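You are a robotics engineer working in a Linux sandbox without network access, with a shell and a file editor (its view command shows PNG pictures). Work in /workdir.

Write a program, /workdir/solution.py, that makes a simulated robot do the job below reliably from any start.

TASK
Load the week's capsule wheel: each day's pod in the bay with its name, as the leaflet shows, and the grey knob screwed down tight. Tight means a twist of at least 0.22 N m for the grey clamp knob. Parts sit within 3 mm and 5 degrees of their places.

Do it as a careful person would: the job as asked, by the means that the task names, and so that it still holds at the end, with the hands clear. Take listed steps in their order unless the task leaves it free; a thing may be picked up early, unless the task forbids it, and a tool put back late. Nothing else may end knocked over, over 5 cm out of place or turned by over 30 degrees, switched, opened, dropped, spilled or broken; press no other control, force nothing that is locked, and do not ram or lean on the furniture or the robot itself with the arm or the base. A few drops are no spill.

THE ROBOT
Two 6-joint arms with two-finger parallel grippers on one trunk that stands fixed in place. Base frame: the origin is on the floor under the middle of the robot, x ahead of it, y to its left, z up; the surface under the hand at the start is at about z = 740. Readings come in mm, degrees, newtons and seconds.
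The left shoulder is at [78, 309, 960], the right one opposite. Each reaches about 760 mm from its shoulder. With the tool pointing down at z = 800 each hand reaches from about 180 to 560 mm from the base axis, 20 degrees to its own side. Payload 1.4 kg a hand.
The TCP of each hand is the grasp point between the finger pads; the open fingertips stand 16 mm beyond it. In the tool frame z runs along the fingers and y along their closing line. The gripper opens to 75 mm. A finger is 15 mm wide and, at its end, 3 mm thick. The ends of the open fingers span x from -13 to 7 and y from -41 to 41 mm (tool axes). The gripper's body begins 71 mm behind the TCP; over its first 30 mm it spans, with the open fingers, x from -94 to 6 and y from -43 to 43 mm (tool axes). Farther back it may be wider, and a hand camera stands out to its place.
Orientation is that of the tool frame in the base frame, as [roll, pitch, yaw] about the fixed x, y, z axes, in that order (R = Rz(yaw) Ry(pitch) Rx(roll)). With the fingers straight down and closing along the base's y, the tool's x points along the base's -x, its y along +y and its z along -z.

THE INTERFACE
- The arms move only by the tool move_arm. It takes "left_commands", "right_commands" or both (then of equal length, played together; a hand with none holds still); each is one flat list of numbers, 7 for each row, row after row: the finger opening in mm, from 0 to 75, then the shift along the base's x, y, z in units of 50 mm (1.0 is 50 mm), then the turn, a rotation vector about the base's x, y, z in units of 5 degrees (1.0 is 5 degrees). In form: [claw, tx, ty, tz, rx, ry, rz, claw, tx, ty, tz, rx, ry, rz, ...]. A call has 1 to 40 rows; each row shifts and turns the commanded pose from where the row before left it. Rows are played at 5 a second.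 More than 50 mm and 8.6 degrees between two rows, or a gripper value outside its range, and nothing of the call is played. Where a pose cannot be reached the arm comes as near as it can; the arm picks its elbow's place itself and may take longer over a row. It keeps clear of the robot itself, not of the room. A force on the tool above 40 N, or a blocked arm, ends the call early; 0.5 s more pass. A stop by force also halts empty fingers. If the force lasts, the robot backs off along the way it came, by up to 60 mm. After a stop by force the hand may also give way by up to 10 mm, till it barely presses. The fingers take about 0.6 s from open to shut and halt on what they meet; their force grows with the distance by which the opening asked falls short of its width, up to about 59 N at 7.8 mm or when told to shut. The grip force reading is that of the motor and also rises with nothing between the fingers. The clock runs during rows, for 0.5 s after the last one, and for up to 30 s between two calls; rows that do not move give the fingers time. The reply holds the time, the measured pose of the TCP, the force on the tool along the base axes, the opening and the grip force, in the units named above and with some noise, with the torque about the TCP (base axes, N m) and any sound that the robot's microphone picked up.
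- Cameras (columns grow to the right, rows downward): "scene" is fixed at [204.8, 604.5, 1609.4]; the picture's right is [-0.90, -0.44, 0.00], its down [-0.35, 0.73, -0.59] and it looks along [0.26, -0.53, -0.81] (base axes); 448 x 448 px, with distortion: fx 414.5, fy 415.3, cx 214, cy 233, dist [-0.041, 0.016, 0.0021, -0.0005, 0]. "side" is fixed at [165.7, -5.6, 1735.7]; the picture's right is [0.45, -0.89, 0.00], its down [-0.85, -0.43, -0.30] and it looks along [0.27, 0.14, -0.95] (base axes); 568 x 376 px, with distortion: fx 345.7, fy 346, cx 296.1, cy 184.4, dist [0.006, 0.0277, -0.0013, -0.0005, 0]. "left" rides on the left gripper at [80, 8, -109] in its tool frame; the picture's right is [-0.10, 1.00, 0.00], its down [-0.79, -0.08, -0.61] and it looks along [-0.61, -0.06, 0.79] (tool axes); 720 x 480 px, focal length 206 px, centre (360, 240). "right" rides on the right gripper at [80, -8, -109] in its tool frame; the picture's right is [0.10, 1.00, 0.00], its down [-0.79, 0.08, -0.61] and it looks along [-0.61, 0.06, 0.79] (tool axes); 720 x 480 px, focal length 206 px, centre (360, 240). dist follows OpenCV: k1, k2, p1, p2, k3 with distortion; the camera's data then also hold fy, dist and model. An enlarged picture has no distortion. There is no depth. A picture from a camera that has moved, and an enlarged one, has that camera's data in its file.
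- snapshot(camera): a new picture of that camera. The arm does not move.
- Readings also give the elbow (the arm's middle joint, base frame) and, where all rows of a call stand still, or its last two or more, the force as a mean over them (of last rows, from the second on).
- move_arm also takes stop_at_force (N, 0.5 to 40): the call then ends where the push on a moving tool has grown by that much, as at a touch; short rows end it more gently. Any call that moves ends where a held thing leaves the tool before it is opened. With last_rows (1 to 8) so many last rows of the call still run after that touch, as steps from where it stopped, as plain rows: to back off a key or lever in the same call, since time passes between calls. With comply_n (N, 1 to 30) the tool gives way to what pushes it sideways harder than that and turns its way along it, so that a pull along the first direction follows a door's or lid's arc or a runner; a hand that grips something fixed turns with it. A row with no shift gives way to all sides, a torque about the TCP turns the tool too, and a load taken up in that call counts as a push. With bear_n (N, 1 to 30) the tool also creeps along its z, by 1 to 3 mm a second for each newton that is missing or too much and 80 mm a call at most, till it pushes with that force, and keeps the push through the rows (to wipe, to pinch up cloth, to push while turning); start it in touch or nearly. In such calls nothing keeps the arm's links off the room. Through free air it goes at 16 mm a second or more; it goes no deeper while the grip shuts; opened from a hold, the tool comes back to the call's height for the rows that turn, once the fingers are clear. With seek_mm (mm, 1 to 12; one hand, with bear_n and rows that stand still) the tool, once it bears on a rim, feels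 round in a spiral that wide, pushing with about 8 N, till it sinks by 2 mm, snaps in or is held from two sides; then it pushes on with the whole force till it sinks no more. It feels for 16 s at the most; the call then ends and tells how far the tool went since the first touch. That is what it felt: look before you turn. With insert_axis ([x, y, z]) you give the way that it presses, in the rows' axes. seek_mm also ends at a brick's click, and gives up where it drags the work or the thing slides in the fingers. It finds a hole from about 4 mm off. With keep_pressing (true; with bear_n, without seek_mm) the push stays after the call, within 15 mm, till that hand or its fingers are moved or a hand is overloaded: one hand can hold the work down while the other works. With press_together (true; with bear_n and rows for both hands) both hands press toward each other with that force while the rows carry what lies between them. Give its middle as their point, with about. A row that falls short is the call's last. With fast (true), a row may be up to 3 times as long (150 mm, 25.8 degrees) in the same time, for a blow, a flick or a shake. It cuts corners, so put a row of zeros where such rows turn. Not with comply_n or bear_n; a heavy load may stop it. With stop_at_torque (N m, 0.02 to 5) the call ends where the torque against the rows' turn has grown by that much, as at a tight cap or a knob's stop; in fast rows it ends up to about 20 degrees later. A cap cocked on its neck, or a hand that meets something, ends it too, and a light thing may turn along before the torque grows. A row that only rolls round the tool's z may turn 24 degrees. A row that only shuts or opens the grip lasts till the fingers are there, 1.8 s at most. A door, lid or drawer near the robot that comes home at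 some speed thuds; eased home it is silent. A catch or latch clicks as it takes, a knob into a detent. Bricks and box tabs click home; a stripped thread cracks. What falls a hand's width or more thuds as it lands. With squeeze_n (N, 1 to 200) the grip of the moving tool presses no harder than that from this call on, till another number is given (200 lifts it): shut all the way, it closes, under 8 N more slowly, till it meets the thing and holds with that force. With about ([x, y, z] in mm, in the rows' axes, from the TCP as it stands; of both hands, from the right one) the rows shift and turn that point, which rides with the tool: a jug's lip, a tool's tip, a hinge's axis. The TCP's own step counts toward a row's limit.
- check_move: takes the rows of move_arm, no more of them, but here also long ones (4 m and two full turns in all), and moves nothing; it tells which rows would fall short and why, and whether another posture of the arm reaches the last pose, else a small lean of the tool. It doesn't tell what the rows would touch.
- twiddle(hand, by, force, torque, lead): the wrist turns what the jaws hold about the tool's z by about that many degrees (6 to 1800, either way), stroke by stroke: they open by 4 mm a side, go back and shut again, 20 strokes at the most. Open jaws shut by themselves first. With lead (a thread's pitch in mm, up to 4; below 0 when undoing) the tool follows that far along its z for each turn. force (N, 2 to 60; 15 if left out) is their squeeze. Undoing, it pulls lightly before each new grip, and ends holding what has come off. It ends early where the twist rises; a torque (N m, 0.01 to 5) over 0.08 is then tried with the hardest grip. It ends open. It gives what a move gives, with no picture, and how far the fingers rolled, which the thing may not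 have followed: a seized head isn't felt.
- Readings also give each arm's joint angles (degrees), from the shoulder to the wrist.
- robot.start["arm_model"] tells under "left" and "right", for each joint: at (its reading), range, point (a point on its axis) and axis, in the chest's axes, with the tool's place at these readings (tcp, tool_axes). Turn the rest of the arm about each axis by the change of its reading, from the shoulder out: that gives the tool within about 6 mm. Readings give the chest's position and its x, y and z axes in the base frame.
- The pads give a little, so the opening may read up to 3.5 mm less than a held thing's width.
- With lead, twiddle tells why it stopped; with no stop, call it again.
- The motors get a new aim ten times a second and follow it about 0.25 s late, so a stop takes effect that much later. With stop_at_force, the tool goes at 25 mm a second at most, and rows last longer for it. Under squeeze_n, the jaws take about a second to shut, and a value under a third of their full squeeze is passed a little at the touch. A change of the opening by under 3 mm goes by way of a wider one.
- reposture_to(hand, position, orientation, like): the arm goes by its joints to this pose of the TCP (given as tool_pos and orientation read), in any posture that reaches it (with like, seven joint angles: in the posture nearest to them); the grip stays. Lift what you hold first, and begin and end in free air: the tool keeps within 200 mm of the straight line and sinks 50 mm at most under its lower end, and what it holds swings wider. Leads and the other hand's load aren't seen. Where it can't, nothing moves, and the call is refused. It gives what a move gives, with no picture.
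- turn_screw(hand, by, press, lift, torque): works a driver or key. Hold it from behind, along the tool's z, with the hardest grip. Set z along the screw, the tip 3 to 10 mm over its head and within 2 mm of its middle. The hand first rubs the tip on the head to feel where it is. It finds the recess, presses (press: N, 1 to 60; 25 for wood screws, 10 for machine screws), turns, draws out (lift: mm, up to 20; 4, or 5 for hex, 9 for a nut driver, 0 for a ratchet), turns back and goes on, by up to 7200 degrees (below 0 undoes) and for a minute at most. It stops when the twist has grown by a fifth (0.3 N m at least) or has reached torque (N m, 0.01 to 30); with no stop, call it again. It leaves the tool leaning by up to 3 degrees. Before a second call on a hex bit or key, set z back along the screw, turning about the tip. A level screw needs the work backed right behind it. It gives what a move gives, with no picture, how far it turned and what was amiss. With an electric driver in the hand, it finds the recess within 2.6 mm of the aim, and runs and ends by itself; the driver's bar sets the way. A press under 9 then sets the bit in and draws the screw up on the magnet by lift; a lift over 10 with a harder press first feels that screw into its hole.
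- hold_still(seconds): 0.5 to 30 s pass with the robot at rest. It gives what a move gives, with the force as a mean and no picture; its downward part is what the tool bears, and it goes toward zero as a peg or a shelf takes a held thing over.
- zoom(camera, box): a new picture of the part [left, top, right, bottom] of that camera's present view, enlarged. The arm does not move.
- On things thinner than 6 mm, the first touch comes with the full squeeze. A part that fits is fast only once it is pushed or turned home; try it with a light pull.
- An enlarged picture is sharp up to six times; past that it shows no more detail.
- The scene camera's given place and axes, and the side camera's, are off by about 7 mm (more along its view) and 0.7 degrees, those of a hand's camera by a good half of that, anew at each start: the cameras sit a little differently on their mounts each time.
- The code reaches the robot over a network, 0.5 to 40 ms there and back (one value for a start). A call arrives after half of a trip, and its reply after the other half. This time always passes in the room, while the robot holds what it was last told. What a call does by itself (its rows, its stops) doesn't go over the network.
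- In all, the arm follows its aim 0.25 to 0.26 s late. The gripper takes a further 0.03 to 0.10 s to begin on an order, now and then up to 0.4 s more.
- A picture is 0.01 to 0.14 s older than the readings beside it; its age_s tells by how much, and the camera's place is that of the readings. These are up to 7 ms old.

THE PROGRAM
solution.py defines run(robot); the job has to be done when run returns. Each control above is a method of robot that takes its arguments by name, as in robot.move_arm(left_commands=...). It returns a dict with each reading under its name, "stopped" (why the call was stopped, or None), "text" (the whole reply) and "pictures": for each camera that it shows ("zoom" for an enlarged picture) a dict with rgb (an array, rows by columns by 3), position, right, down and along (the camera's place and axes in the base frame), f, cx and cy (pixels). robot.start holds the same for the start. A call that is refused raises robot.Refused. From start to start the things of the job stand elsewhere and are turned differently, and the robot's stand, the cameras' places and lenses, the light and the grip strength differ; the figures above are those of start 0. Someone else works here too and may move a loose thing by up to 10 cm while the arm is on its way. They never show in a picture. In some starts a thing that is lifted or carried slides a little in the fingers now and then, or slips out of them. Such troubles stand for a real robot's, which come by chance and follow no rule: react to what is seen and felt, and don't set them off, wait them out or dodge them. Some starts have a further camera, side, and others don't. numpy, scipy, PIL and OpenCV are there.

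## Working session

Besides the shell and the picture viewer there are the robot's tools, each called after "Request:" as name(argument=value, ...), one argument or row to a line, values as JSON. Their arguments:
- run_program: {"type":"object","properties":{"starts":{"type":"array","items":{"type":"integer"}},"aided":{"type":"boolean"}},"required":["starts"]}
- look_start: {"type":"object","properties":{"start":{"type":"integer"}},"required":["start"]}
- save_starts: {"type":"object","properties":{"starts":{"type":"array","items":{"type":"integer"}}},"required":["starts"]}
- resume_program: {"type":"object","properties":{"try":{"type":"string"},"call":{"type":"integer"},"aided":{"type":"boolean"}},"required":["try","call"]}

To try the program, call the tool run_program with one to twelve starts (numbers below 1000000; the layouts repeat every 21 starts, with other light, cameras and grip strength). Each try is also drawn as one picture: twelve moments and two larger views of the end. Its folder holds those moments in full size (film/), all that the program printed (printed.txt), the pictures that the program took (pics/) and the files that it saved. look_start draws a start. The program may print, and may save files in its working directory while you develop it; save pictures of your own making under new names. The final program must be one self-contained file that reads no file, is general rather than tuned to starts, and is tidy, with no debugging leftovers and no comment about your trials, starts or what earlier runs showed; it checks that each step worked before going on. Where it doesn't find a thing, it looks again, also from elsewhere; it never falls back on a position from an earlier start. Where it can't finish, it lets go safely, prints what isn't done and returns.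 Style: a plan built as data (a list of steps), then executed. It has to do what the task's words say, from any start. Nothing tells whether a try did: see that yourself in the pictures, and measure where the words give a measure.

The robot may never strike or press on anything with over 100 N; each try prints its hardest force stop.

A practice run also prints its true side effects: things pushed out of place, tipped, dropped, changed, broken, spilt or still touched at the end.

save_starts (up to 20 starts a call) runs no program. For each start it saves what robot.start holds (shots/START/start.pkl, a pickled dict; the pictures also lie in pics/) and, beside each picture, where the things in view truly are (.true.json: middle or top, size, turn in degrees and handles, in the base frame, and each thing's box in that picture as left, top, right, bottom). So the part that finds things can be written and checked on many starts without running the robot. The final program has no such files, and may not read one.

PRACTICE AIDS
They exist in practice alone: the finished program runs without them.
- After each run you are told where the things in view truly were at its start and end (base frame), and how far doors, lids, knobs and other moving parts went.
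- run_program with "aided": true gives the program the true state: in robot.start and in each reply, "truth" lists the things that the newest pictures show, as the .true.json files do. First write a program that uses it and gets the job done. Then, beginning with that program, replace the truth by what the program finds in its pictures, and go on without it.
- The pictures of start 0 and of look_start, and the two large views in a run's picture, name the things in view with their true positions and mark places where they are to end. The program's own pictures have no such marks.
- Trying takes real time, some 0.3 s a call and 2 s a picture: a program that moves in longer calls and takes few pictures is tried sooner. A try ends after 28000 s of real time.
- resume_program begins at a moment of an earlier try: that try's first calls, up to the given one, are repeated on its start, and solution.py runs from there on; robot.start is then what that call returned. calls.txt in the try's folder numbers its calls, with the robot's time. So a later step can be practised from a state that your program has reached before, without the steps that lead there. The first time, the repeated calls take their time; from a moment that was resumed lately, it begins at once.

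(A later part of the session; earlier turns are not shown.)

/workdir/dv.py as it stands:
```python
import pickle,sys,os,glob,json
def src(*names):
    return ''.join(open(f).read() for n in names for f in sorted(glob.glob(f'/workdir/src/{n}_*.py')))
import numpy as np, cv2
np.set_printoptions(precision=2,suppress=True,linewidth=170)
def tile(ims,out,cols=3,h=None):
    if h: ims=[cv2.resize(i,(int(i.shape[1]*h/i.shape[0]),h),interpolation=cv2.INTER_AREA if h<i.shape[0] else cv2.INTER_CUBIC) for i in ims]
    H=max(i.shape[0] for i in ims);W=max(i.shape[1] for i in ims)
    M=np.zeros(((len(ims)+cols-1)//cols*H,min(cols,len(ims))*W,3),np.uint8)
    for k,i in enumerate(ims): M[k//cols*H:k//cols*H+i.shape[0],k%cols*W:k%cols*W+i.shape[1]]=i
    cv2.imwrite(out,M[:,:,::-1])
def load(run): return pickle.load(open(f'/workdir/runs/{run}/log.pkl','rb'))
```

View /workdir/v/final.png

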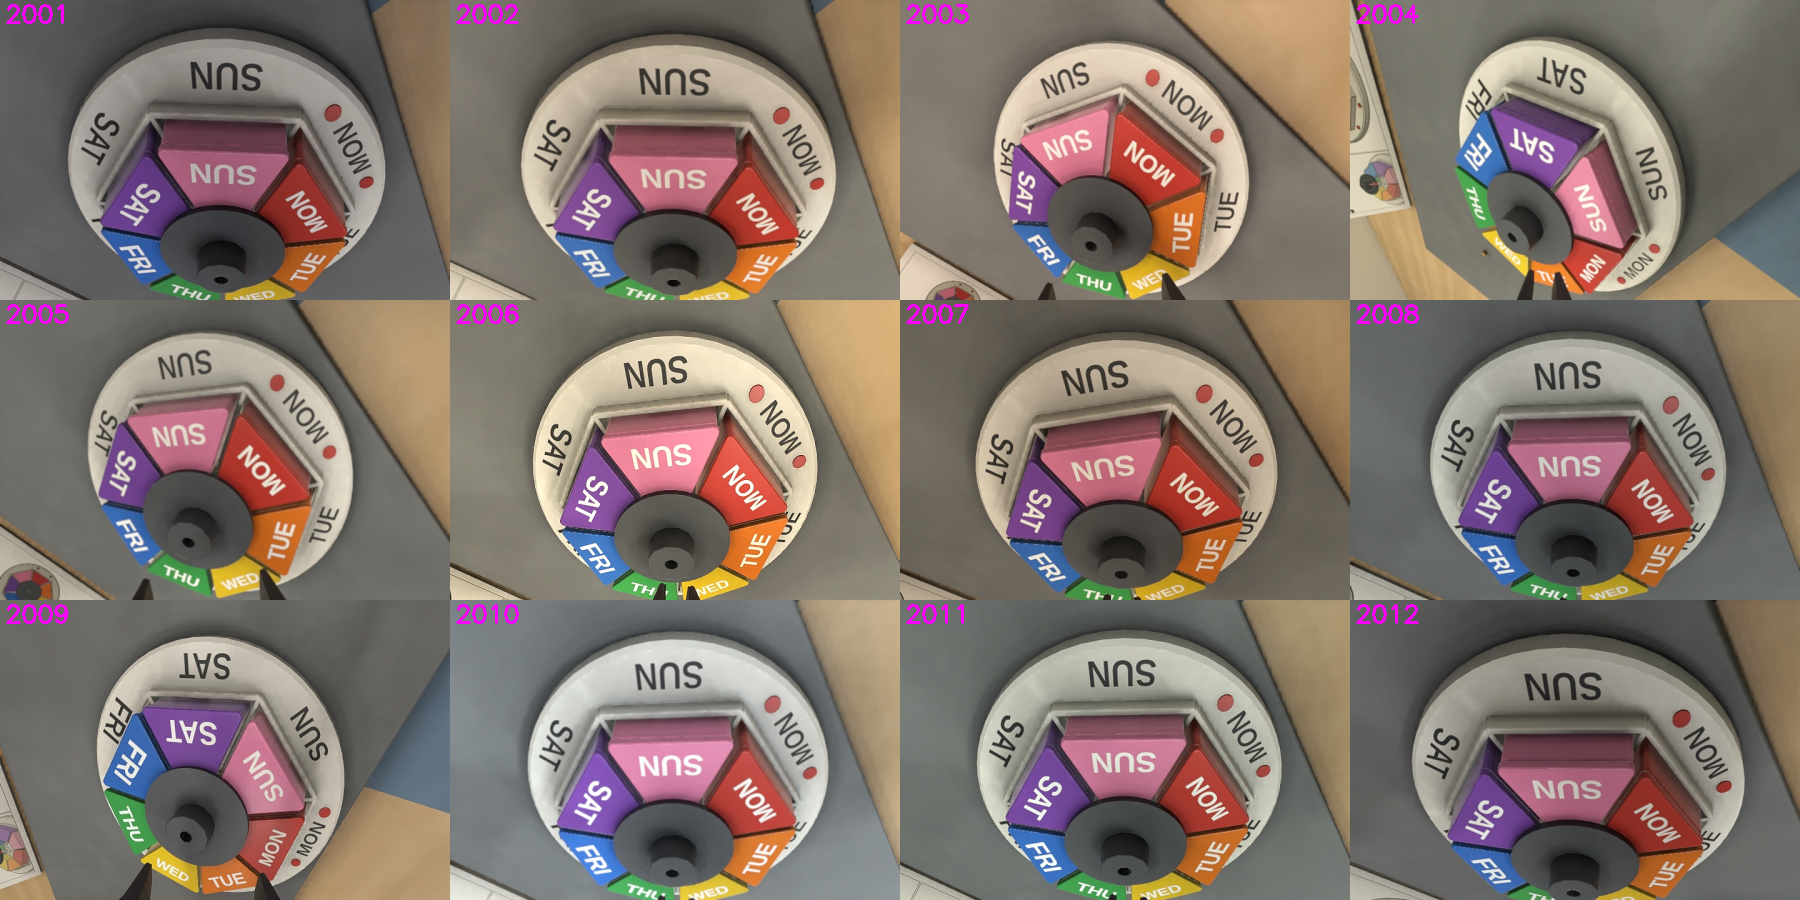

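Request:
run_program(
  starts=[2013,2014,2015,2016,2017,2018,2019,2020,2021],
  aided=false,
)

```text
start 2013: the program ran to its end; ended at 842 s after 663 calls; force stops 0; side effects: none; picture: runs/035_start2013/film.png
truly, at the start (base frame, mm): red monday pod middle [486.0, -277.0, 754.0], turned 7.0 degrees; orange tuesday pod middle [477.0, 232.0, 766.0], turned -170.0 degrees; yellow wednesday pod middle [643.0, -157.0, 766.0], turned 169.0 degrees; green thursday pod middle [380.0, 227.0, 763.0], turned -123.0 degrees; blue friday pod middle [371.0, -141.0, 760.0], turned 123.0 degrees; purple saturday pod middle [563.0, 279.0, 766.0], turned 42.0 degrees; pink sunday pod middle [362.0, 13.0, 754.0], turned -99.0 degrees; grey clamp knob middle [657.0, 164.0, 763.0], turned -84.0 degrees; divider middle [515.0, -550.0, 774.0], turned 0.0 degrees; pod wheel middle [500.0, 60.0, 780.0], turned -90.0 degrees; slotted block middle [515.0, -550.0, 750.0], turned 0.0 degrees; green t-shirt middle [321.0, 800.0, 770.0], its own corners (two of the hem, then the upper outer ends) [[220.0, 816.0, 746.0], [364.0, 882.0, 753.0], [362.0, 855.0, 745.0], [241.0, 758.0, 745.0]], the middle of its top edge [355.0, 781.0, 754.0], 22% lying open
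truly, at the end (base frame, mm): red monday pod middle [448.0, 61.0, 780.0], turned -90.0 degrees; orange tuesday pod middle [467.0, 101.0, 780.0], turned -141.0 degrees; yellow wednesday pod middle [512.0, 111.0, 780.0], turned 167.0 degrees; green thursday pod middle [546.0, 84.0, 780.0], turned 116.0 degrees; blue friday pod middle [546.0, 39.0, 780.0], turned 64.0 degrees; purple saturday pod middle [511.0, 11.0, 780.0], turned 13.0 degrees; pink sunday pod middle [467.0, 21.0, 780.0], turned -38.0 degrees; grey clamp knob middle [500.0, 61.0, 805.0], turned -102.0 degrees; divider middle [515.0, -550.0, 774.0], turned 0.0 degrees; slotted block middle [515.0, -550.0, 750.0], turned 0.0 degrees; cloth tray middle [275.0, -775.0, 762.0], turned -90.0 degrees; green t-shirt middle [321.0, 800.0, 770.0], its own corners (two of the hem, then the upper outer ends) [[220.0, 816.0, 746.0], [364.0, 882.0, 753.0], [362.0, 855.0, 745.0], [241.0, 758.0, 745.0]], the middle of its top edge [355.0, 781.0, 754.0], 22% lying open
Setback in 'put the Tuesday pod in its bay': the Tuesday pod is not where it was
The wheel is loaded and the knob is tight.

start 2014: the program ran to its end; ended at 1011 s after 699 calls; force stops 0; side effects: none; picture: runs/035_start2014/film.png
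truly, at the start (base frame, mm): red monday pod middle [605.0, -235.0, 754.0], turned -173.0 degrees; orange tuesday pod middle [482.0, 362.0, 766.0], turned 168.0 degrees; yellow wednesday pod middle [424.0, -51.0, 766.0], turned -18.0 degrees; green thursday pod middle [392.0, 282.0, 766.0], turned -170.0 degrees; blue friday pod middle [435.0, -129.0, 766.0], turned -173.0 degrees; purple saturday pod middle [354.0, 383.0, 760.0], turned -90.0 degrees; pink sunday pod middle [662.0, 0.0, 766.0], turned 36.0 degrees; grey clamp knob middle [668.0, 237.0, 763.0], turned -85.0 degrees; divider middle [515.0, -500.0, 774.0], turned 0.0 degrees; slotted block middle [515.0, -500.0, 750.0], turned 0.0 degrees; pod wheel middle [500.0, 110.0, 780.0], turned -90.0 degrees
truly, at the end (base frame, mm): red monday pod middle [443.0, 113.0, 780.0], turned -89.0 degrees; orange tuesday pod middle [462.0, 153.0, 780.0], turned -141.0 degrees; yellow wednesday pod middle [506.0, 164.0, 780.0], turned 168.0 degrees; green thursday pod middle [541.0, 136.0, 780.0], turned 116.0 degrees; blue friday pod middle [541.0, 91.0, 780.0], turned 65.0 degrees; purple saturday pod middle [506.0, 63.0, 780.0], turned 13.0 degrees; pink sunday pod middle [463.0, 72.0, 780.0], turned -38.0 degrees; grey clamp knob middle [494.0, 113.0, 805.0], turned -103.0 degrees; divider middle [515.0, -500.0, 774.0], turned 0.0 degrees; slotted block middle [515.0, -500.0, 750.0], turned 0.0 degrees; cloth tray middle [275.0, -725.0, 762.0], turned -90.0 degrees
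The wheel is loaded and the knob is tight.

start 2015: the program ran to its end; ended at 980 s after 706 calls; force stops 0; side effects: none; picture: runs/035_start2015/film.png
truly, at the start (base frame, mm): red monday pod middle [431.0, -231.0, 754.0], turned 172.0 degrees; orange tuesday pod middle [357.0, 273.0, 758.0], turned 56.0 degrees; yellow wednesday pod middle [519.0, -203.0, 766.0], turned 53.0 degrees; green thursday pod middle [361.0, 411.0, 754.0], turned -35.0 degrees; blue friday pod middle [519.0, -97.0, 766.0], turned 87.0 degrees; purple saturday pod middle [618.0, 383.0, 766.0], turned 120.0 degrees; pink sunday pod middle [368.0, -79.0, 760.0], turned 119.0 degrees; grey clamp knob middle [662.0, 73.0, 763.0], turned 12.0 degrees; divider middle [515.0, -500.0, 774.0], turned 0.0 degrees; slotted block middle [515.0, -500.0, 750.0], turned 0.0 degrees; pod wheel middle [500.0, 110.0, 780.0], turned -90.0 degrees
truly, at the end (base frame, mm): red monday pod middle [449.0, 110.0, 780.0], turned -90.0 degrees; orange tuesday pod middle [469.0, 150.0, 780.0], turned -142.0 degrees; yellow wednesday pod middle [513.0, 161.0, 780.0], turned 167.0 degrees; green thursday pod middle [547.0, 132.0, 780.0], turned 116.0 degrees; blue friday pod middle [547.0, 87.0, 780.0], turned 64.0 degrees; purple saturday pod middle [512.0, 58.0, 780.0], turned 13.0 degrees; pink sunday pod middle [469.0, 69.0, 780.0], turned -39.0 degrees; grey clamp knob middle [501.0, 110.0, 805.0], turned -7.0 degrees; divider middle [515.0, -500.0, 774.0], turned 0.0 degrees; slotted block middle [515.0, -500.0, 750.0], turned 0.0 degrees; cloth tray middle [275.0, -725.0, 762.0], turned -90.0 degrees; red tea towel middle [581.0, -679.0, 757.0], its own corners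 [[527.0, -668.0, 741.0], [480.0, -717.0, 745.0], [721.0, -655.0, 741.0], [694.0, -549.0, 741.0]], 28% lying open
Setback in 'put the Thursday pod in its bay': the Thursday pod is not where it was
The wheel is loaded and the knob is tight.

start 2016: the program ran to its end; ended at 850 s after 642 calls; force stops 0; side effects: none; picture: runs/035_start2016/film.png
truly, at the start (base frame, mm): red monday pod middle [415.0, -161.0, 754.0], turned -62.0 degrees; orange tuesday pod middle [590.0, 406.0, 766.0], turned 178.0 degrees; yellow wednesday pod middle [518.0, -131.0, 766.0], turned 98.0 degrees; green thursday pod middle [505.0, 464.0, 754.0], turned -176.0 degrees; blue friday pod middle [685.0, -127.0, 766.0], turned -76.0 degrees; purple saturday pod middle [409.0, 274.0, 754.0], turned -16.0 degrees; pink sunday pod middle [412.0, -30.0, 758.0], turned -3.0 degrees; grey clamp knob middle [583.0, 328.0, 763.0], turned 0.0 degrees; pod wheel middle [550.0, 110.0, 780.0], turned -90.0 degrees
truly, at the end (base frame, mm): red monday pod middle [499.0, 112.0, 780.0], turned -91.0 degrees; orange tuesday pod middle [520.0, 152.0, 780.0], turned -142.0 degrees; yellow wednesday pod middle [564.0, 161.0, 780.0], turned 166.0 degrees; green thursday pod middle [598.0, 132.0, 780.0], turned 115.0 degrees; blue friday pod middle [598.0, 87.0, 780.0], turned 63.0 degrees; purple saturday pod middle [562.0, 60.0, 780.0], turned 12.0 degrees; pink sunday pod middle [518.0, 71.0, 780.0], turned -40.0 degrees; grey clamp knob middle [551.0, 110.0, 805.0], turned -22.0 degrees; divider middle [565.0, -500.0, 774.0], turned 0.0 degrees; cloth tray middle [325.0, -725.0, 762.0], turned -90.0 degrees; slotted block middle [565.0, -500.0, 750.0], turned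 0.0 degrees
The wheel is loaded and the knob is tight.

start 2017: the program ran to its end; ended at 952 s after 699 calls; force stops 0; side effects: none; picture: runs/035_start2017/film.png
truly, at the start (base frame, mm): red monday pod middle [365.0, -39.0, 759.0], turned 128.0 degrees; orange tuesday pod middle [586.0, 315.0, 766.0], turned 27.0 degrees; yellow wednesday pod middle [669.0, 34.0, 766.0], turned 167.0 degrees; green thursday pod middle [492.0, 260.0, 766.0], turned -18.0 degrees; blue friday pod middle [437.0, -171.0, 766.0], turned 160.0 degrees; purple saturday pod middle [364.0, 355.0, 754.0], turned -98.0 degrees; pink sunday pod middle [643.0, -51.0, 766.0], turned 166.0 degrees; grey clamp knob middle [664.0, 189.0, 763.0], turned -167.0 degrees; pod wheel middle [500.0, 110.0, 780.0], turned -90.0 degrees
truly, at the end (base frame, mm): red monday pod middle [445.0, 115.0, 780.0], turned -90.0 degrees; orange tuesday pod middle [464.0, 156.0, 780.0], turned -141.0 degrees; yellow wednesday pod middle [508.0, 167.0, 780.0], turned 168.0 degrees; green thursday pod middle [543.0, 138.0, 780.0], turned 116.0 degrees; blue friday pod middle [543.0, 93.0, 780.0], turned 65.0 degrees; purple saturday pod middle [508.0, 65.0, 780.0], turned 13.0 degrees; pink sunday pod middle [464.0, 75.0, 780.0], turned -38.0 degrees; grey clamp knob middle [497.0, 116.0, 805.0], turned 165.0 degrees; divider middle [515.0, -500.0, 774.0], turned 0.0 degrees; slotted block middle [515.0, -500.0, 750.0], turned 0.0 degrees; cloth tray middle [275.0, -725.0, 762.0], turned -90.0 degrees
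Setback in 'put the Friday pod in its bay': the Friday pod is not where it was
The wheel is loaded and the knob is tight.

start 2018: the program ran to its end; ended at 889 s after 656 calls; force stops 0; side effects: none; picture: runs/035_start2018/film.png
truly, at the start (base frame, mm): red monday pod middle [359.0, 19.0, 758.0], turned 9.0 degrees; orange tuesday pod middle [355.0, 351.0, 754.0], turned -89.0 degrees; yellow wednesday pod middle [626.0, -100.0, 766.0], turned -55.0 degrees; green thursday pod middle [650.0, 100.0, 766.0], turned -158.0 degrees; blue friday pod middle [474.0, -91.0, 766.0], turned 5.0 degrees; purple saturday pod middle [643.0, 230.0, 766.0], turned 70.0 degrees; pink sunday pod middle [355.0, -126.0, 758.0], turned 163.0 degrees; grey clamp knob middle [573.0, 390.0, 763.0], turned -165.0 degrees; pod wheel middle [500.0, 160.0, 780.0], turned -90.0 degrees; dark work board middle [550.0, 160.0, 749.0], turned -90.0 degrees; divider middle [515.0, -450.0, 774.0], turned 0.0 degrees; slotted block middle [515.0, -450.0, 750.0], turned 0.0 degrees
truly, at the end (base frame, mm): red monday pod middle [452.0, 166.0, 780.0], turned -93.0 degrees; orange tuesday pod middle [473.0, 206.0, 780.0], turned -144.0 degrees; yellow wednesday pod middle [518.0, 214.0, 780.0], turned 165.0 degrees; green thursday pod middle [551.0, 184.0, 780.0], turned 113.0 degrees; blue friday pod middle [548.0, 139.0, 780.0], turned 62.0 degrees; purple saturday pod middle [512.0, 113.0, 780.0], turned 11.0 degrees; pink sunday pod middle [469.0, 125.0, 780.0], turned -41.0 degrees; grey clamp knob middle [503.0, 164.0, 805.0], turned 170.0 degrees; divider middle [515.0, -450.0, 774.0], turned 0.0 degrees; cloth tray middle [275.0, -675.0, 762.0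], turned -90.0 degrees; slotted block middle [515.0, -450.0, 750.0], turned 0.0 degrees; red tea towel middle [581.0, -629.0, 757.0], its own corners [[527.0, -618.0, 741.0], [480.0, -667.0, 745.0], [721.0, -605.0, 741.0], [694.0, -499.0, 741.0]], 28% lying open
The wheel is loaded and the knob is tight.

start 2019: the program ran to its end; ended at 945 s after 717 calls; force stops 0; side effects: none; picture: runs/035_start2019/film.png
truly, at the start (base frame, mm): red monday pod middle [482.0, 210.0, 766.0], turned -158.0 degrees; orange tuesday pod middle [645.0, 387.0, 763.0], turned -117.0 degrees; yellow wednesday pod middle [410.0, -167.0, 754.0], turned -92.0 degrees; green thursday pod middle [396.0, 294.0, 754.0], turned 110.0 degrees; blue friday pod middle [481.0, -134.0, 766.0], turned -43.0 degrees; purple saturday pod middle [509.0, 358.0, 766.0], turned -106.0 degrees; pink sunday pod middle [706.0, -133.0, 766.0], turned -79.0 degrees; grey clamp knob middle [607.0, 284.0, 763.0], turned -176.0 degrees; pod wheel middle [550.0, 60.0, 780.0], turned -90.0 degrees; dark work board middle [600.0, 60.0, 749.0], turned -90.0 degrees; green t-shirt middle [371.0, 800.0, 770.0], its own corners (two of the hem, then the upper outer ends) [[271.0, 816.0, 746.0], [415.0, 882.0, 753.0], [413.0, 854.0, 745.0], [291.0, 758.0, 745.0]], the middle of its top edge [406.0, 781.0, 754.0], 22% lying open; divider middle [565.0, -550.0, 774.0], turned 0.0 degrees; slotted block middle [565.0, -550.0, 750.0], turned 0.0 degrees
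truly, at the end (base frame, mm): red monday pod middle [498.0, 62.0, 780.0], turned -91.0 degrees; orange tuesday pod middle [517.0, 103.0, 780.0], turned -142.0 degrees; yellow wednesday pod middle [561.0, 112.0, 780.0], turned 166.0 degrees; green thursday pod middle [597.0, 83.0, 780.0], turned 115.0 degrees; blue friday pod middle [595.0, 38.0, 780.0], turned 64.0 degrees; purple saturday pod middle [560.0, 11.0, 780.0], turned 12.0 degrees; pink sunday pod middle [516.0, 21.0, 780.0], turned -39.0 degrees; grey clamp knob middle [549.0, 61.0, 805.0], turned 148.0 degrees; divider middle [565.0, -550.0, 774.0], turned 0.0 degrees; slotted block middle [565.0, -550.0, 750.0], turned 0.0 degrees; cloth tray middle [325.0, -775.0, 762.0], turned -90.0 degrees; green t-shirt middle [371.0, 800.0, 770.0], its own corners (two of the hem, then the upper outer ends) [[271.0, 816.0, 746.0], [415.0, 882.0, 753.0], [413.0, 854.0, 745.0], [291.0, 758.0, 745.0]], the middle of its top edge [406.0, 781.0, 754.0], 22% lying open
The wheel is loaded and the knob is tight.

start 2020: the program ran to its end; ended at 851 s after 591 calls; force stops 0; side effects: none; picture: runs/035_start2020/film.png
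truly, at the start (base frame, mm): red monday pod middle [643.0, -180.0, 766.0], turned -105.0 degrees; orange tuesday pod middle [600.0, 319.0, 766.0], turned 104.0 degrees; yellow wednesday pod middle [391.0, -268.0, 761.0], turned 110.0 degrees; green thursday pod middle [355.0, 267.0, 758.0], turned 169.0 degrees; blue friday pod middle [503.0, -285.0, 754.0], turned 31.0 degrees; purple saturday pod middle [460.0, 413.0, 754.0], turned -110.0 degrees; pink sunday pod middle [451.0, -146.0, 766.0], turned 98.0 degrees; grey clamp knob middle [570.0, 230.0, 763.0], turned -90.0 degrees; pod wheel middle [500.0, 60.0, 780.0], turned -90.0 degrees; dark work board middle [550.0, 60.0, 749.0], turned -90.0 degrees; divider middle [515.0, -550.0, 774.0], turned 0.0 degrees; slotted block middle [515.0, -550.0, 750.0], turned 0.0 degrees
truly, at the end (base frame, mm): red monday pod middle [448.0, 61.0, 780.0], turned -89.0 degrees; orange tuesday pod middle [467.0, 102.0, 780.0], turned -141.0 degrees; yellow wednesday pod middle [510.0, 113.0, 780.0], turned 168.0 degrees; green thursday pod middle [546.0, 85.0, 780.0], turned 116.0 degrees; blue friday pod middle [547.0, 39.0, 780.0], turned 65.0 degrees; purple saturday pod middle [511.0, 11.0, 780.0], turned 13.0 degrees; pink sunday pod middle [467.0, 20.0, 780.0], turned -38.0 degrees; grey clamp knob middle [500.0, 61.0, 805.0], turned -46.0 degrees; divider middle [515.0, -550.0, 774.0], turned 0.0 degrees; slotted block middle [515.0, -550.0, 750.0], turned 0.0 degrees; cloth tray middle [275.0, -775.0, 762.0], turned -90.0 degrees; green t-shirt middle [321.0, 800.0, 770.0], its own corners (two of the hem, then the upper outer ends) [[221.0, 816.0, 746.0], [365.0, 882.0, 753.0], [363.0, 854.0, 745.0], [241.0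, 758.0, 745.0]], the middle of its top edge [356.0, 781.0, 754.0], 22% lying open
The wheel is loaded and the knob is tight.

start 2021: the program ran to its end; ended at 979 s after 722 calls; force stops 0; side effects: none; picture: runs/035_start2021/film.png
truly, at the start (base frame, mm): red monday pod middle [504.0, -101.0, 766.0], turned -177.0 degrees; orange tuesday pod middle [549.0, 456.0, 754.0], turned 137.0 degrees; yellow wednesday pod middle [592.0, -63.0, 766.0], turned 77.0 degrees; green thursday pod middle [526.0, 272.0, 766.0], turned -161.0 degrees; blue friday pod middle [386.0, -235.0, 754.0], turned 10.0 degrees; purple saturday pod middle [637.0, 370.0, 766.0], turned -20.0 degrees; pink sunday pod middle [646.0, -138.0, 766.0], turned -174.0 degrees; grey clamp knob middle [394.0, 416.0, 763.0], turned -129.0 degrees; divider middle [515.0, -500.0, 774.0], turned 0.0 degrees; slotted block middle [515.0, -500.0, 750.0], turned 0.0 degrees; pod wheel middle [500.0, 110.0, 780.0], turned -90.0 degrees
truly, at the end (base frame, mm): red monday pod middle [447.0, 115.0, 780.0], turned -90.0 degrees; orange tuesday pod middle [467.0, 156.0, 780.0], turned -142.0 degrees; yellow wednesday pod middle [511.0, 166.0, 780.0], turned 167.0 degrees; green thursday pod middle [545.0, 137.0, 780.0], turned 115.0 degrees; blue friday pod middle [545.0, 92.0, 780.0], turned 64.0 degrees; purple saturday pod middle [509.0, 64.0, 780.0], turned 13.0 degrees; pink sunday pod middle [466.0, 75.0, 780.0], turned -39.0 degrees; grey clamp knob middle [499.0, 115.0, 805.0], turned 170.0 degrees; divider middle [515.0, -500.0, 774.0], turned 0.0 degrees; slotted block middle [515.0, -500.0, 750.0], turned 0.0 degrees; cloth tray middle [275.0, -725.0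, 762.0], turned -90.0 degrees
Setback in 'put the Thursday pod in its bay': the Thursday pod is not where it was
Setback in 'set the knob on the stud': the wheel is not where it was
Setback in 'set the knob on the stud': the wheel is not where it was
The wheel is loaded and the knob is tight.
```

```bash
cd /workdir; md5sum solution.py runs/035_start2021/solution.py; python - <<'EOF'
import glob,cv2,numpy as np
from dv import tile
ims=[]
for s in range(2013,2022):
    fs=sorted(glob.glob(f'runs/035_start{s}/pics/*_zoom.png'),key=lambda f:int(f.split('/')[-1].split('_')[0]))
    im=cv2.imread(fs[-1])[:,:,::-1].copy()
    im=cv2.resize(im,(450,300),interpolation=cv2.INTER_AREA)
    cv2.putText(im,str(s),(5,22),0,0.8,(255,0,255),2)
    ims.append(im)
tile(ims,'v/final2.png',cols=3)
EOF
ls runs/035_start2021/film; ls runs/035_start2021/pics/*.png | wc -l; ls runs/035_start2021/pics/*.png | xargs -n1 basename | sort -n | tail -150 | tr '\n' ' '
```

```text
1135ef5a1b10c40b36ca5ccb788511b2  solution.py
1135ef5a1b10c40b36ca5ccb788511b2  runs/035_start2021/solution.py
00_0s.png
01_44s.png
02_81s.png
03_123s.png
04_172s.png
05_240s.png
06_333s.png
07_458s.png
08_638s.png
09_752s.png
10_879s.png
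11_979s.png
308
307_zoom.png 308_zoom.png 309_zoom.png 313_zoom.png 314_zoom.png 317_zoom.png 320_zoom.png 322_zoom.png 323_zoom.png 330_zoom.png 331_zoom.png 332_left.png 333_right.png 334_zoom.png 335_zoom.png 336_zoom.png 337_zoom.png 340_zoom.png 341_zoom.png 344_zoom.png 348_zoom.png 350_zoom.png 351_zoom.png 354_zoom.png 357_zoom.png 360_zoom.png 362_zoom.png 365_zoom.png 368_zoom.png 371_zoom.png 372_zoom.png 373_left.png 374_right.png 375_zoom.png 376_zoom.png 377_zoom.png 381_zoom.png 384_zoom.png 387_zoom.png 389_zoom.png 390_zoom.png 393_zoom.png 396_zoom.png 398_zoom.png 401_zoom.png 404_zoom.png 407_zoom.png 408_zoom.png 409_left.png 410_right.png 411_zoom.png 412_zoom.png 415_zoom.png 418_zoom.png 422_zoom.png 425_zoom.png 427_zoom.png 433_zoom.png 434_zoom.png 435_left.png 437_right.png 438_zoom.png 439_zoom.png 442_zoom.png 445_zoom.png 448_zoom.png 450_zoom.png 451_zoom.png 455_zoom.png 457_zoom.png 459_zoom.png 462_zoom.png 464_zoom.png 466_zoom.png 469_zoom.png 470_zoom.png 471_left.png 472_right.png 473_zoom.png 477_zoom.png 480_zoom.png 483_zoom.png 485_zoom.png 486_zoom.png 489_zoom.png 492_zoom.png 500_zoom.png 501_zoom.png 502_left.png 503_right.png 504_zoom.png 507_zoom.png 510_zoom.png 513_zoom.png 515_zoom.png 516_zoom.png 520_zoom.png 523_zoom.png 526_zoom.png 533_zoom.png 534_zoom.png 535_left.png 536_right.png 537_zoom.png 541_zoom.png 542_zoom.png 545_zoom.png 548_zoom.png 550_zoom.png 551_zoom.png 554_zoom.png 557_zoom.png 559_zoom.png 561_zoom.png 568_zoom.png 569_zoom.png 572_zoom.png 573_zoom.png 583_zoom.png 584_zoom.png 591_zoom.png 592_zoom.png 600_zoom.png 601_zoom.png 608_zoom.png 609_zoom.png 617_zoom.png 618_zoom.png 625_zoom.png 626_zoom.png 634_zoom.png 635_zoom.png 642_zoom.png 643_zoom.png 651_zoom.png 652_zoom.png 659_zoom.png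 660_zoom.png 668_zoom.png 669_zoom.png 676_zoom.png 677_zoom.png 714_zoom.png 715_zoom.png 752_zoom.png 753_zoom.png 769_zoom.png 771_zoom.png 773_zoom.png 777_zoom.png 
```

View /workdir/v/final2.png

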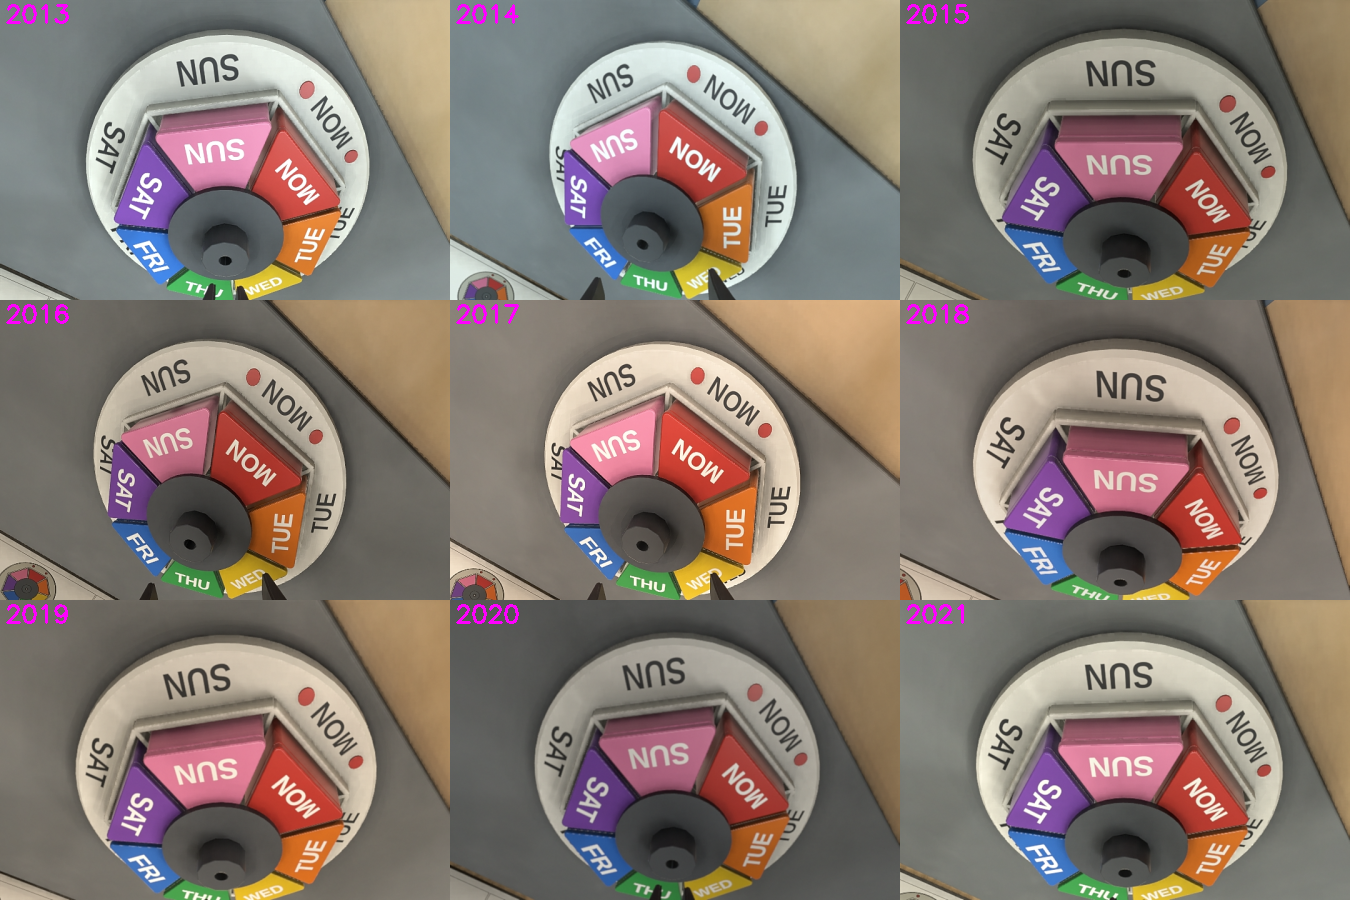

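View /workdir/runs/035_start2021/film.png

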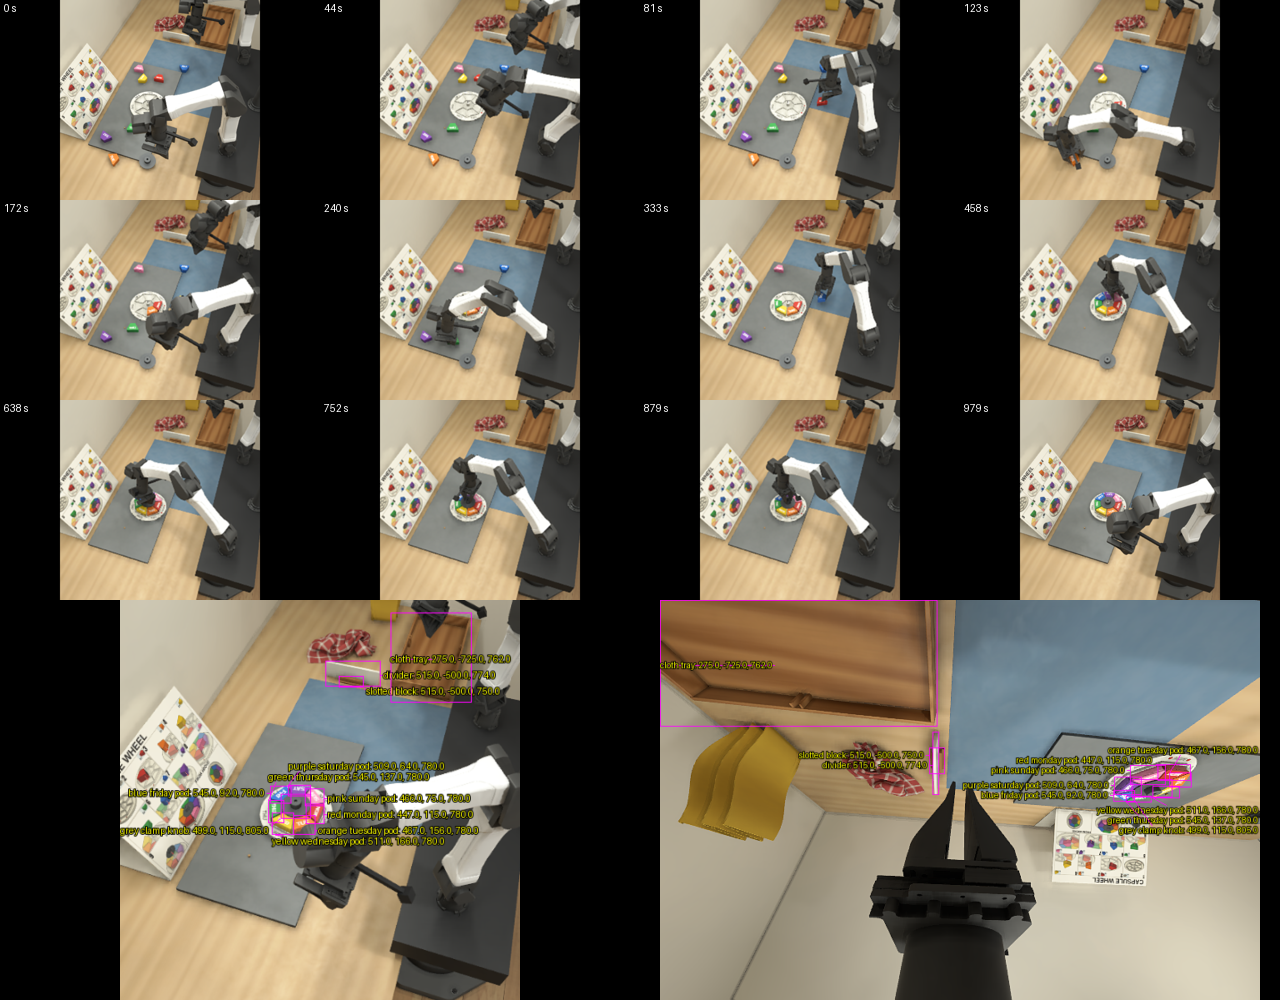

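```bash
cd /workdir; python - <<'EOF'
import glob,cv2,numpy as np
from dv import tile
ims=[]
for n in (483,485,486,489,513,515,516,520,548,550,551,554):
    im=cv2.imread(f'runs/035_start2021/pics/{n}_zoom.png')[:,:,::-1].copy()
    im=cv2.resize(im,(450,300),interpolation=cv2.INTER_AREA)
    cv2.putText(im,str(n),(5,22),0,0.8,(255,0,255),2)
    ims.append(im)
tile(ims,'v/b.png',cols=4)
EOF
awk '$1>=445 && $1<=525' runs/035_start2021/calls.txt | tr '\n' ';'
```

```text
445 499.4 s move_arm;446 499.4 s zoom;447 500.7 s move_arm;448 505.9 s move_arm;449 505.9 s zoom;450 508.1 s move_arm;451 509.0 s move_arm;452 511.0 s move_arm;453 512.7 s move_arm;454 516.7 s move_arm;455 519.3 s move_arm;456 519.3 s zoom;457 519.5 s zoom;458 519.7 s snapshot;459 519.7 s snapshot;460 520.0 s zoom;461 523.1 s move_arm;462 527.9 s move_arm;463 527.9 s zoom;464 528.8 s move_arm;465 531.0 s move_arm;466 531.0 s zoom;467 532.5 s move_arm;468 534.0 s move_arm;469 534.0 s zoom;470 537.4 s move_arm;471 537.4 s zoom;472 537.5 s zoom;473 539.3 s move_arm;474 541.8 s move_arm;475 541.9 s zoom;476 543.4 s move_arm;477 546.2 s move_arm;478 546.2 s zoom;479 547.2 s move_arm;480 551.1 s move_arm;481 551.1 s zoom;482 553.3 s move_arm;483 554.2 s move_arm;484 555.9 s move_arm;485 557.7 s move_arm;486 562.5 s move_arm;487 566.1 s move_arm;488 566.1 s zoom;489 566.3 s zoom;490 566.5 s snapshot;491 566.5 s snapshot;492 566.8 s zoom;493 571.0 s move_arm;494 574.2 s move_arm;495 574.2 s zoom;496 574.2 s zoom;497 575.2 s move_arm;498 577.4 s move_arm;499 577.4 s zoom;500 578.7 s move_arm;501 580.3 s move_arm;502 580.3 s zoom;503 583.7 s move_arm;504 583.7 s zoom;505 583.8 s zoom;506 585.6 s move_arm;507 588.1 s move_arm;508 588.1 s zoom;509 589.8 s move_arm;510 592.4 s move_arm;511 592.4 s zoom;512 594.0 s move_arm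;513 594.0 s zoom;514 595.4 s move_arm;515 595.4 s zoom;516 598.4 s move_arm;517 599.4 s move_arm;518 601.3 s move_arm;519 606.5 s move_arm;520 610.1 s move_arm;521 610.1 s zoom;522 610.2 s zoom;523 614.4 s move_arm;524 617.4 s move_arm;525 617.4 s zoom;
```

View /workdir/v/b.png

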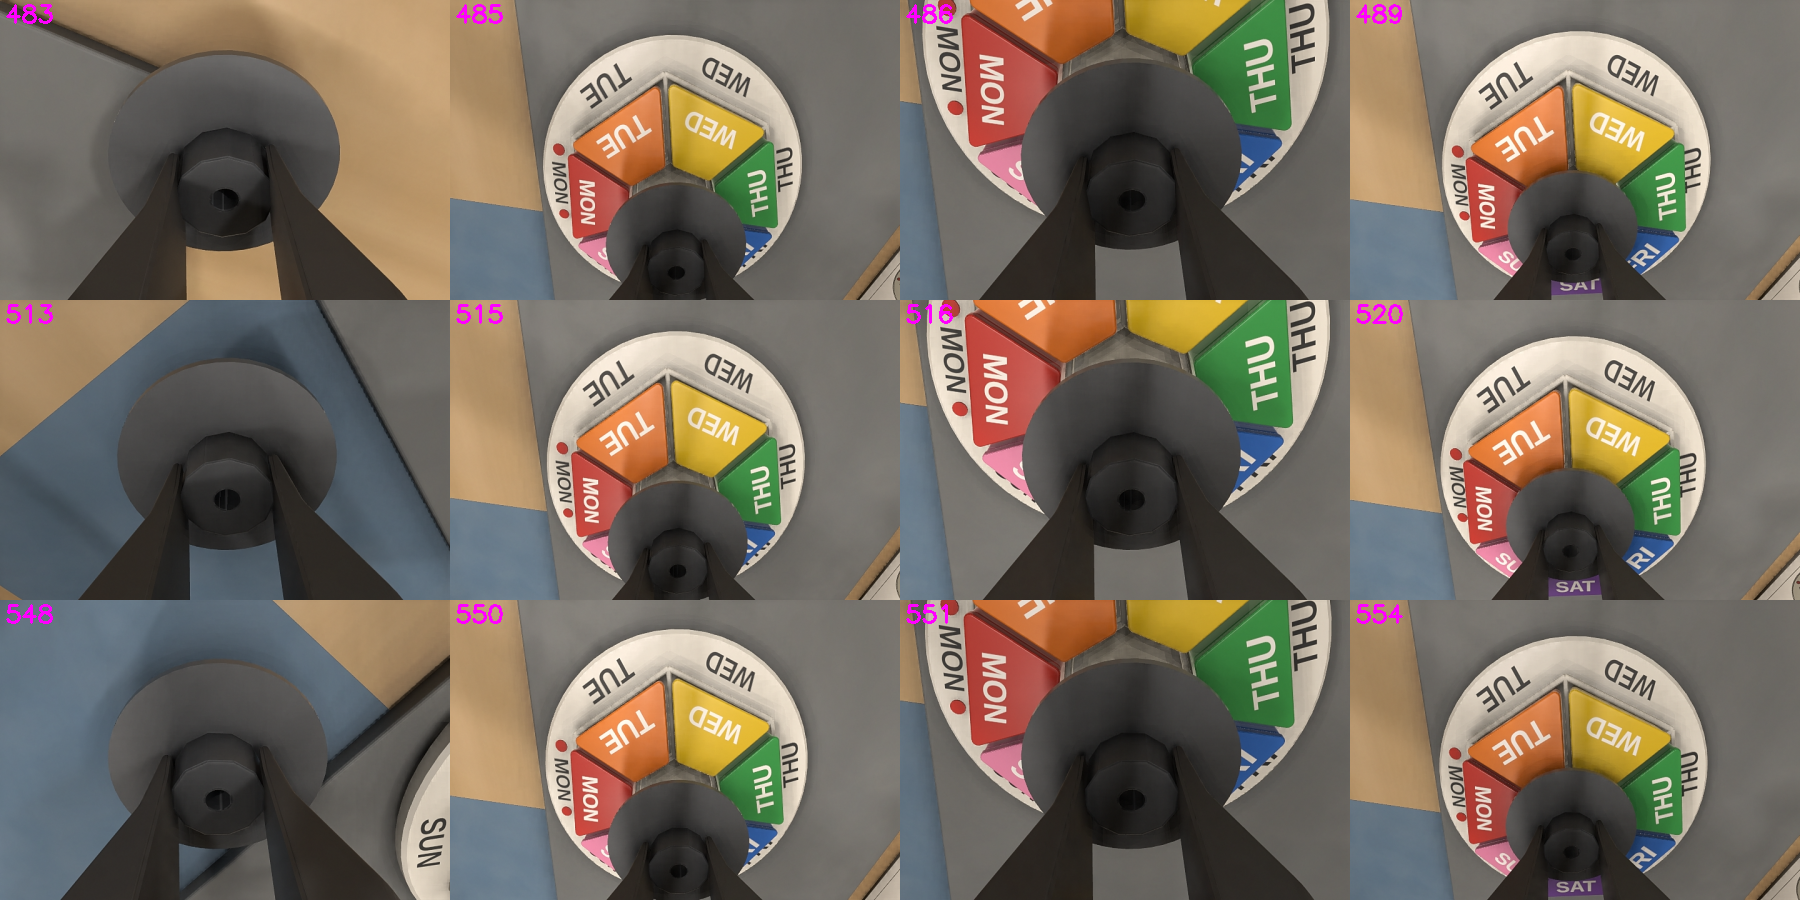

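```bash
cd /workdir; cat src/e_track.py; cat runs/035_start2021/pics/492_zoom.json; echo; cat t17.py | head -40
```

```text
# ---------------------------------------------------------------- pictures and edge fitting

class View:
    """One picture as a pinhole view; its camera's stated pose is only roughly right."""

    def __init__(self, picture):
        rgb, self.focal = np.asarray(picture["rgb"], np.uint8), float(picture["f"])
        self.centre = np.array([picture["cx"], picture["cy"]]) - 0.5
        if picture.get("dist") is not None:
            lens = np.array([[self.focal, 0, self.centre[0]], [0, self.focal, self.centre[1]], [0, 0, 1]])
            rgb = cv2.undistort(rgb, lens, np.asarray(picture["dist"], float))
        self.rgb = rgb.astype(np.float32)
        self.size = np.array(rgb.shape[1::-1])
        axes = np.column_stack([picture["right"], picture["down"], picture["along"]])
        self.stated = pose(picture["position"], Rotation.from_matrix(axes).as_matrix())

    def pixels(self, points):
        return points[..., :2] / np.maximum(points[..., 2:], 1e-3) * self.focal + self.centre

    def rays(self, pixels):
        flat = (np.asarray(pixels, float) - self.centre) / self.focal
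        return unit(np.concatenate([flat, np.ones_like(flat[..., :1])], -1))

    def shows(self, points, border=3):
        pixels = self.pixels(points)
        return (points[..., 2] > 5) & ((pixels > border) & (pixels < self.size - 1 - border)).all(-1)

    def colours(self, pixels):
        spots = pixels.astype(np.float32).reshape(len(pixels), -1, 2)
        found = cv2.remap(self.rgb, spots, None, cv2.INTER_LINEAR, borderMode=cv2.BORDER_REPLICATE)
        return found.reshape(pixels.shape[:-1] + (3,))


def in_sight(view, points, blockers):
    """Which points the view shows past the blockers (solids with margins), all in the camera's frame."""
    keep = view.shows(points)
    for solid, margin in blockers:
        keep &= ~solid.hides(np.zeros(3), points, margin)
    return keep


class Edges:
    """Sample points on a thing's edges, each with its direction, the side that faces away
    from the face it bounds, and the kind of contrast to expect there."""

    def __init__(self, points, tangents, outwards, kinds):
        self.points = points
        self.tangents = np.broadcast_to(tangents, points.shape)
        self.outwards = np.broadcast_to(outwards, points.shape)
        self.kinds = np.broadcast_to(kinds, len(points))

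    def __getitem__(self, keep):
        return Edges(self.points[keep], self.tangents[keep], self.outwards[keep], self.kinds[keep])

    @staticmethod
    def join(parts):
        return Edges(*(np.concatenate([getattr(part, name) for part in parts])
                       for name in ("points", "tangents", "outwards", "kinds")))

    def seen(self, view, T, blockers):
        return self[in_sight(view, apply(T, self.points), blockers)]

    def project(self, view, T):
        """Pixels, outward normals in the picture, and pixels per mm."""
        points = apply(T, self.points)
        pixels = view.pixels(points)
        tangents = unit(view.pixels(apply(T, self.points + 0.2 * self.tangents)) - pixels)
        normals = tangents[:, ::-1] * [1, -1]
        outwards = view.pixels(apply(T, self.points + 0.2 * self.outwards)) - pixels
        normals *= np.where((normals * outwards).sum(-1) < 0, -1, 1)[:, None]
        return pixels, normals, view.focal / points[:, 2]


DARKER, LIGHTER, CREASE, OUTLINE = range(4)


def edge_strength(view, edges, T, reach, blur):
    """Each sample's evidence of an edge, at steps of pixels along its normal."""
    pixels, normals, scale = edges.project(view, T)
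    scale = np.median(scale)
    blur = max(1.0, blur * scale)
    pitch = max(0.5, blur / 2)
    count = int(np.ceil(max(reach * scale, 2.5) / pitch))
    steps = pitch * np.arange(-count - 5, count + 6)
    sideways = np.linspace(-1, 1, 5) * max(1.5, 0.8 * scale)
    spots = (pixels[:, None, None] + steps[:, None, None] * normals[:, None, None]
             + sideways[:, None] * (normals[:, ::-1] * [1, -1])[:, None, None])
    colours = view.colours(spots).mean(2)
    light = colours.mean(-1)
    slope = gaussian_filter1d(light, blur / pitch, axis=1, order=1) / (
        gaussian_filter1d(light, blur / pitch, axis=1) + 25)
    chroma = colours / (light[..., None] + 15)
    vivid = norm(gaussian_filter1d(chroma, blur / pitch, axis=1, order=1))
    strength = np.choose(edges.kinds[:, None], [-slope, slope, np.abs(slope), vivid + 0.3 * np.abs(slope)])
    return pixels, normals, steps[4:-4], strength[:, 4:-4] * 2.5 * blur / pitch


def match_edges(view, edges, T, reach, blur):
    """Where the picture shows each sample's edge, with a weight from 0 to 1."""
    pixels, normals, steps, strength = edge_strength(view, edges, T, reach, blur)
    inner = strength[:, 1:-1]
    peaks = np.where((inner >= strength[:, :-2]) & (inner > strength[:, 2:]), inner, 0)
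    weights = peaks / (peaks + 0.1) * (peaks > 0.025)
    best = (np.sqrt(np.maximum(peaks, 0)) * np.exp(-0.7 * (steps[1:-1] / steps[-1]) ** 2)).argmax(1)
    rows = np.arange(len(best))
    before, at, after = (strength[rows, best + i] for i in range(3))
    between = np.clip(0.5 * (before - after) / np.minimum(before - 2 * at + after, -1e-9), -1, 1)
    offsets = steps[best + 1] + between * (steps[1] - steps[0])
    return pixels + offsets[:, None] * normals, normals, weights[rows, best]


class Fit:
    """A thing's fitted pose in the camera's frame, the share of its edges that agree with it,
    and the covariance of the pose's error (a step in the thing's own axes)."""

    def __init__(self, T, share=0.0, count=0, covariance=None):
        self.pose, self.share, self.count, self.covariance = T, share, count, covariance
        self.merit = share * count ** 0.25


def known_within(spread, axes=np.eye(3)):
    """The information in a pose that is right to within the spread, along and about these axes."""
    both = np.kron(np.eye(2), axes)
    return both @ np.diag(1 / np.square(spread)) @ both.T


def fit_edges(view, guess, edges_of, blockers, prior, reaches):
    """Refine a pose until the thing's edges lie on the picture's. The prior (in the thing's own
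    axes) tells how good the guess is; each reach is how far one round searches."""
    T = guess
    for reach in reaches:
        edges = edges_of(inv(T)[:3, 3]).seen(view, T, blockers)
        edges = edges[(edges.kinds != CREASE) | (reach <= 2)]  # a crease is easily mistaken for a seam near it
        if len(edges.points) < 12:
            return Fit(guess)
        found, normals, weights = match_edges(view, edges, T, reach, reach / 8)
        for tolerance in (reach, reach / 2, reach / 3, reach / 4):
            points = apply(T, edges.points)
            scale = view.focal / points[:, 2]
            misses = ((found - view.pixels(points)) * normals).sum(-1)
            pull = np.c_[normals, -(normals * points[:, :2]).sum(-1) / points[:, 2]] * scale[:, None]
            pull = pull @ T[:3, :3]
            jacobian = np.c_[pull, np.radians(np.cross(edges.points, pull))]
            trust = weights / (1 + (misses / np.maximum(tolerance * scale, 0.8)) ** 2) ** 2
            noise = np.maximum(1.5, 0.3 * reach * scale)
            information = jacobian.T @ (jacobian * (trust / noise ** 2)[:, None]) + prior
            drift = gap(np.eye(4), inv(guess) @ T)
            step = np.linalg.solve(information, jacobian.T @ (trust * misses / noise ** 2) - prior @ drift)
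            T = T @ motion(step)
    agree = (weights > 0) & (np.abs(misses) < np.maximum(0.5 * scale, 1.2))
    return Fit(T, agree.mean(), agree.sum(), np.linalg.inv(information))


def best_shift(view, T, edges, shifts, blur):
    """The pose, among T moved by the shifts (own axes), whose edges best meet the picture's."""
    _, normals, scale = edges.project(view, T)
    sigma = max(1.0, blur * np.median(scale))
    slopes = np.gradient(np.log(cv2.GaussianBlur(view.rgb, (0, 0), sigma) + 25), axis=(1, 0))
    pixels = view.pixels(apply(T, edges.points + shifts[:, None])).astype(np.float32)
    slope = 2.5 * sigma * sum(cv2.remap(slopes[i], pixels, None, cv2.INTER_LINEAR) * normals[:, i:i + 1] for i in (0, 1))
    light = slope.mean(-1)
    strength = np.choose(edges.kinds, [-light, light, np.abs(light), np.abs(slope).max(-1)])
    return T @ pose(shifts[(strength / (np.abs(strength) + 0.15)).sum(1).argmax()])


def grid(reach, spacing):
    steps = np.arange(-reach, reach + 1e-6, spacing)
    return np.array([(x, y, 0) for x in steps for y in steps])


{"position": [254.0, -22.8, 903.1], "right": [-0.446, 0.8948, -0.0176], "down": [0.6997, 0.3609, 0.6164], "along": [0.558, 0.2627, -0.7872], "f": 708.1, "cx": 344.2, "cy": 318.5, "age_s": 0.027}
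from rp import *
rec=records(sys.argv[1])
for n in eval(sys.argv[2]):
    k=rec[n]
    if k[0]=='move_arm':
        r=k[2]; s='left' if 'left_commands' in k[1] else 'right'
        print(n,s,len(k[1][s+'_commands'])//7,np.array(r[s+'_tool_pos']),np.array(r[s+'_orientation']),np.array(r[s+'_joint angles']),'F',np.array(r[s+'_contact_force']),r['stopped'])
        extra=[l for l in r['text'].split('\n') if not any(w in l for w in('tool_pos','orientation','contact_force','moment','grip_width','finger_force','joint angles','elbow','chest','clock'))]
        if len(sys.argv)>3: print(extra)
```

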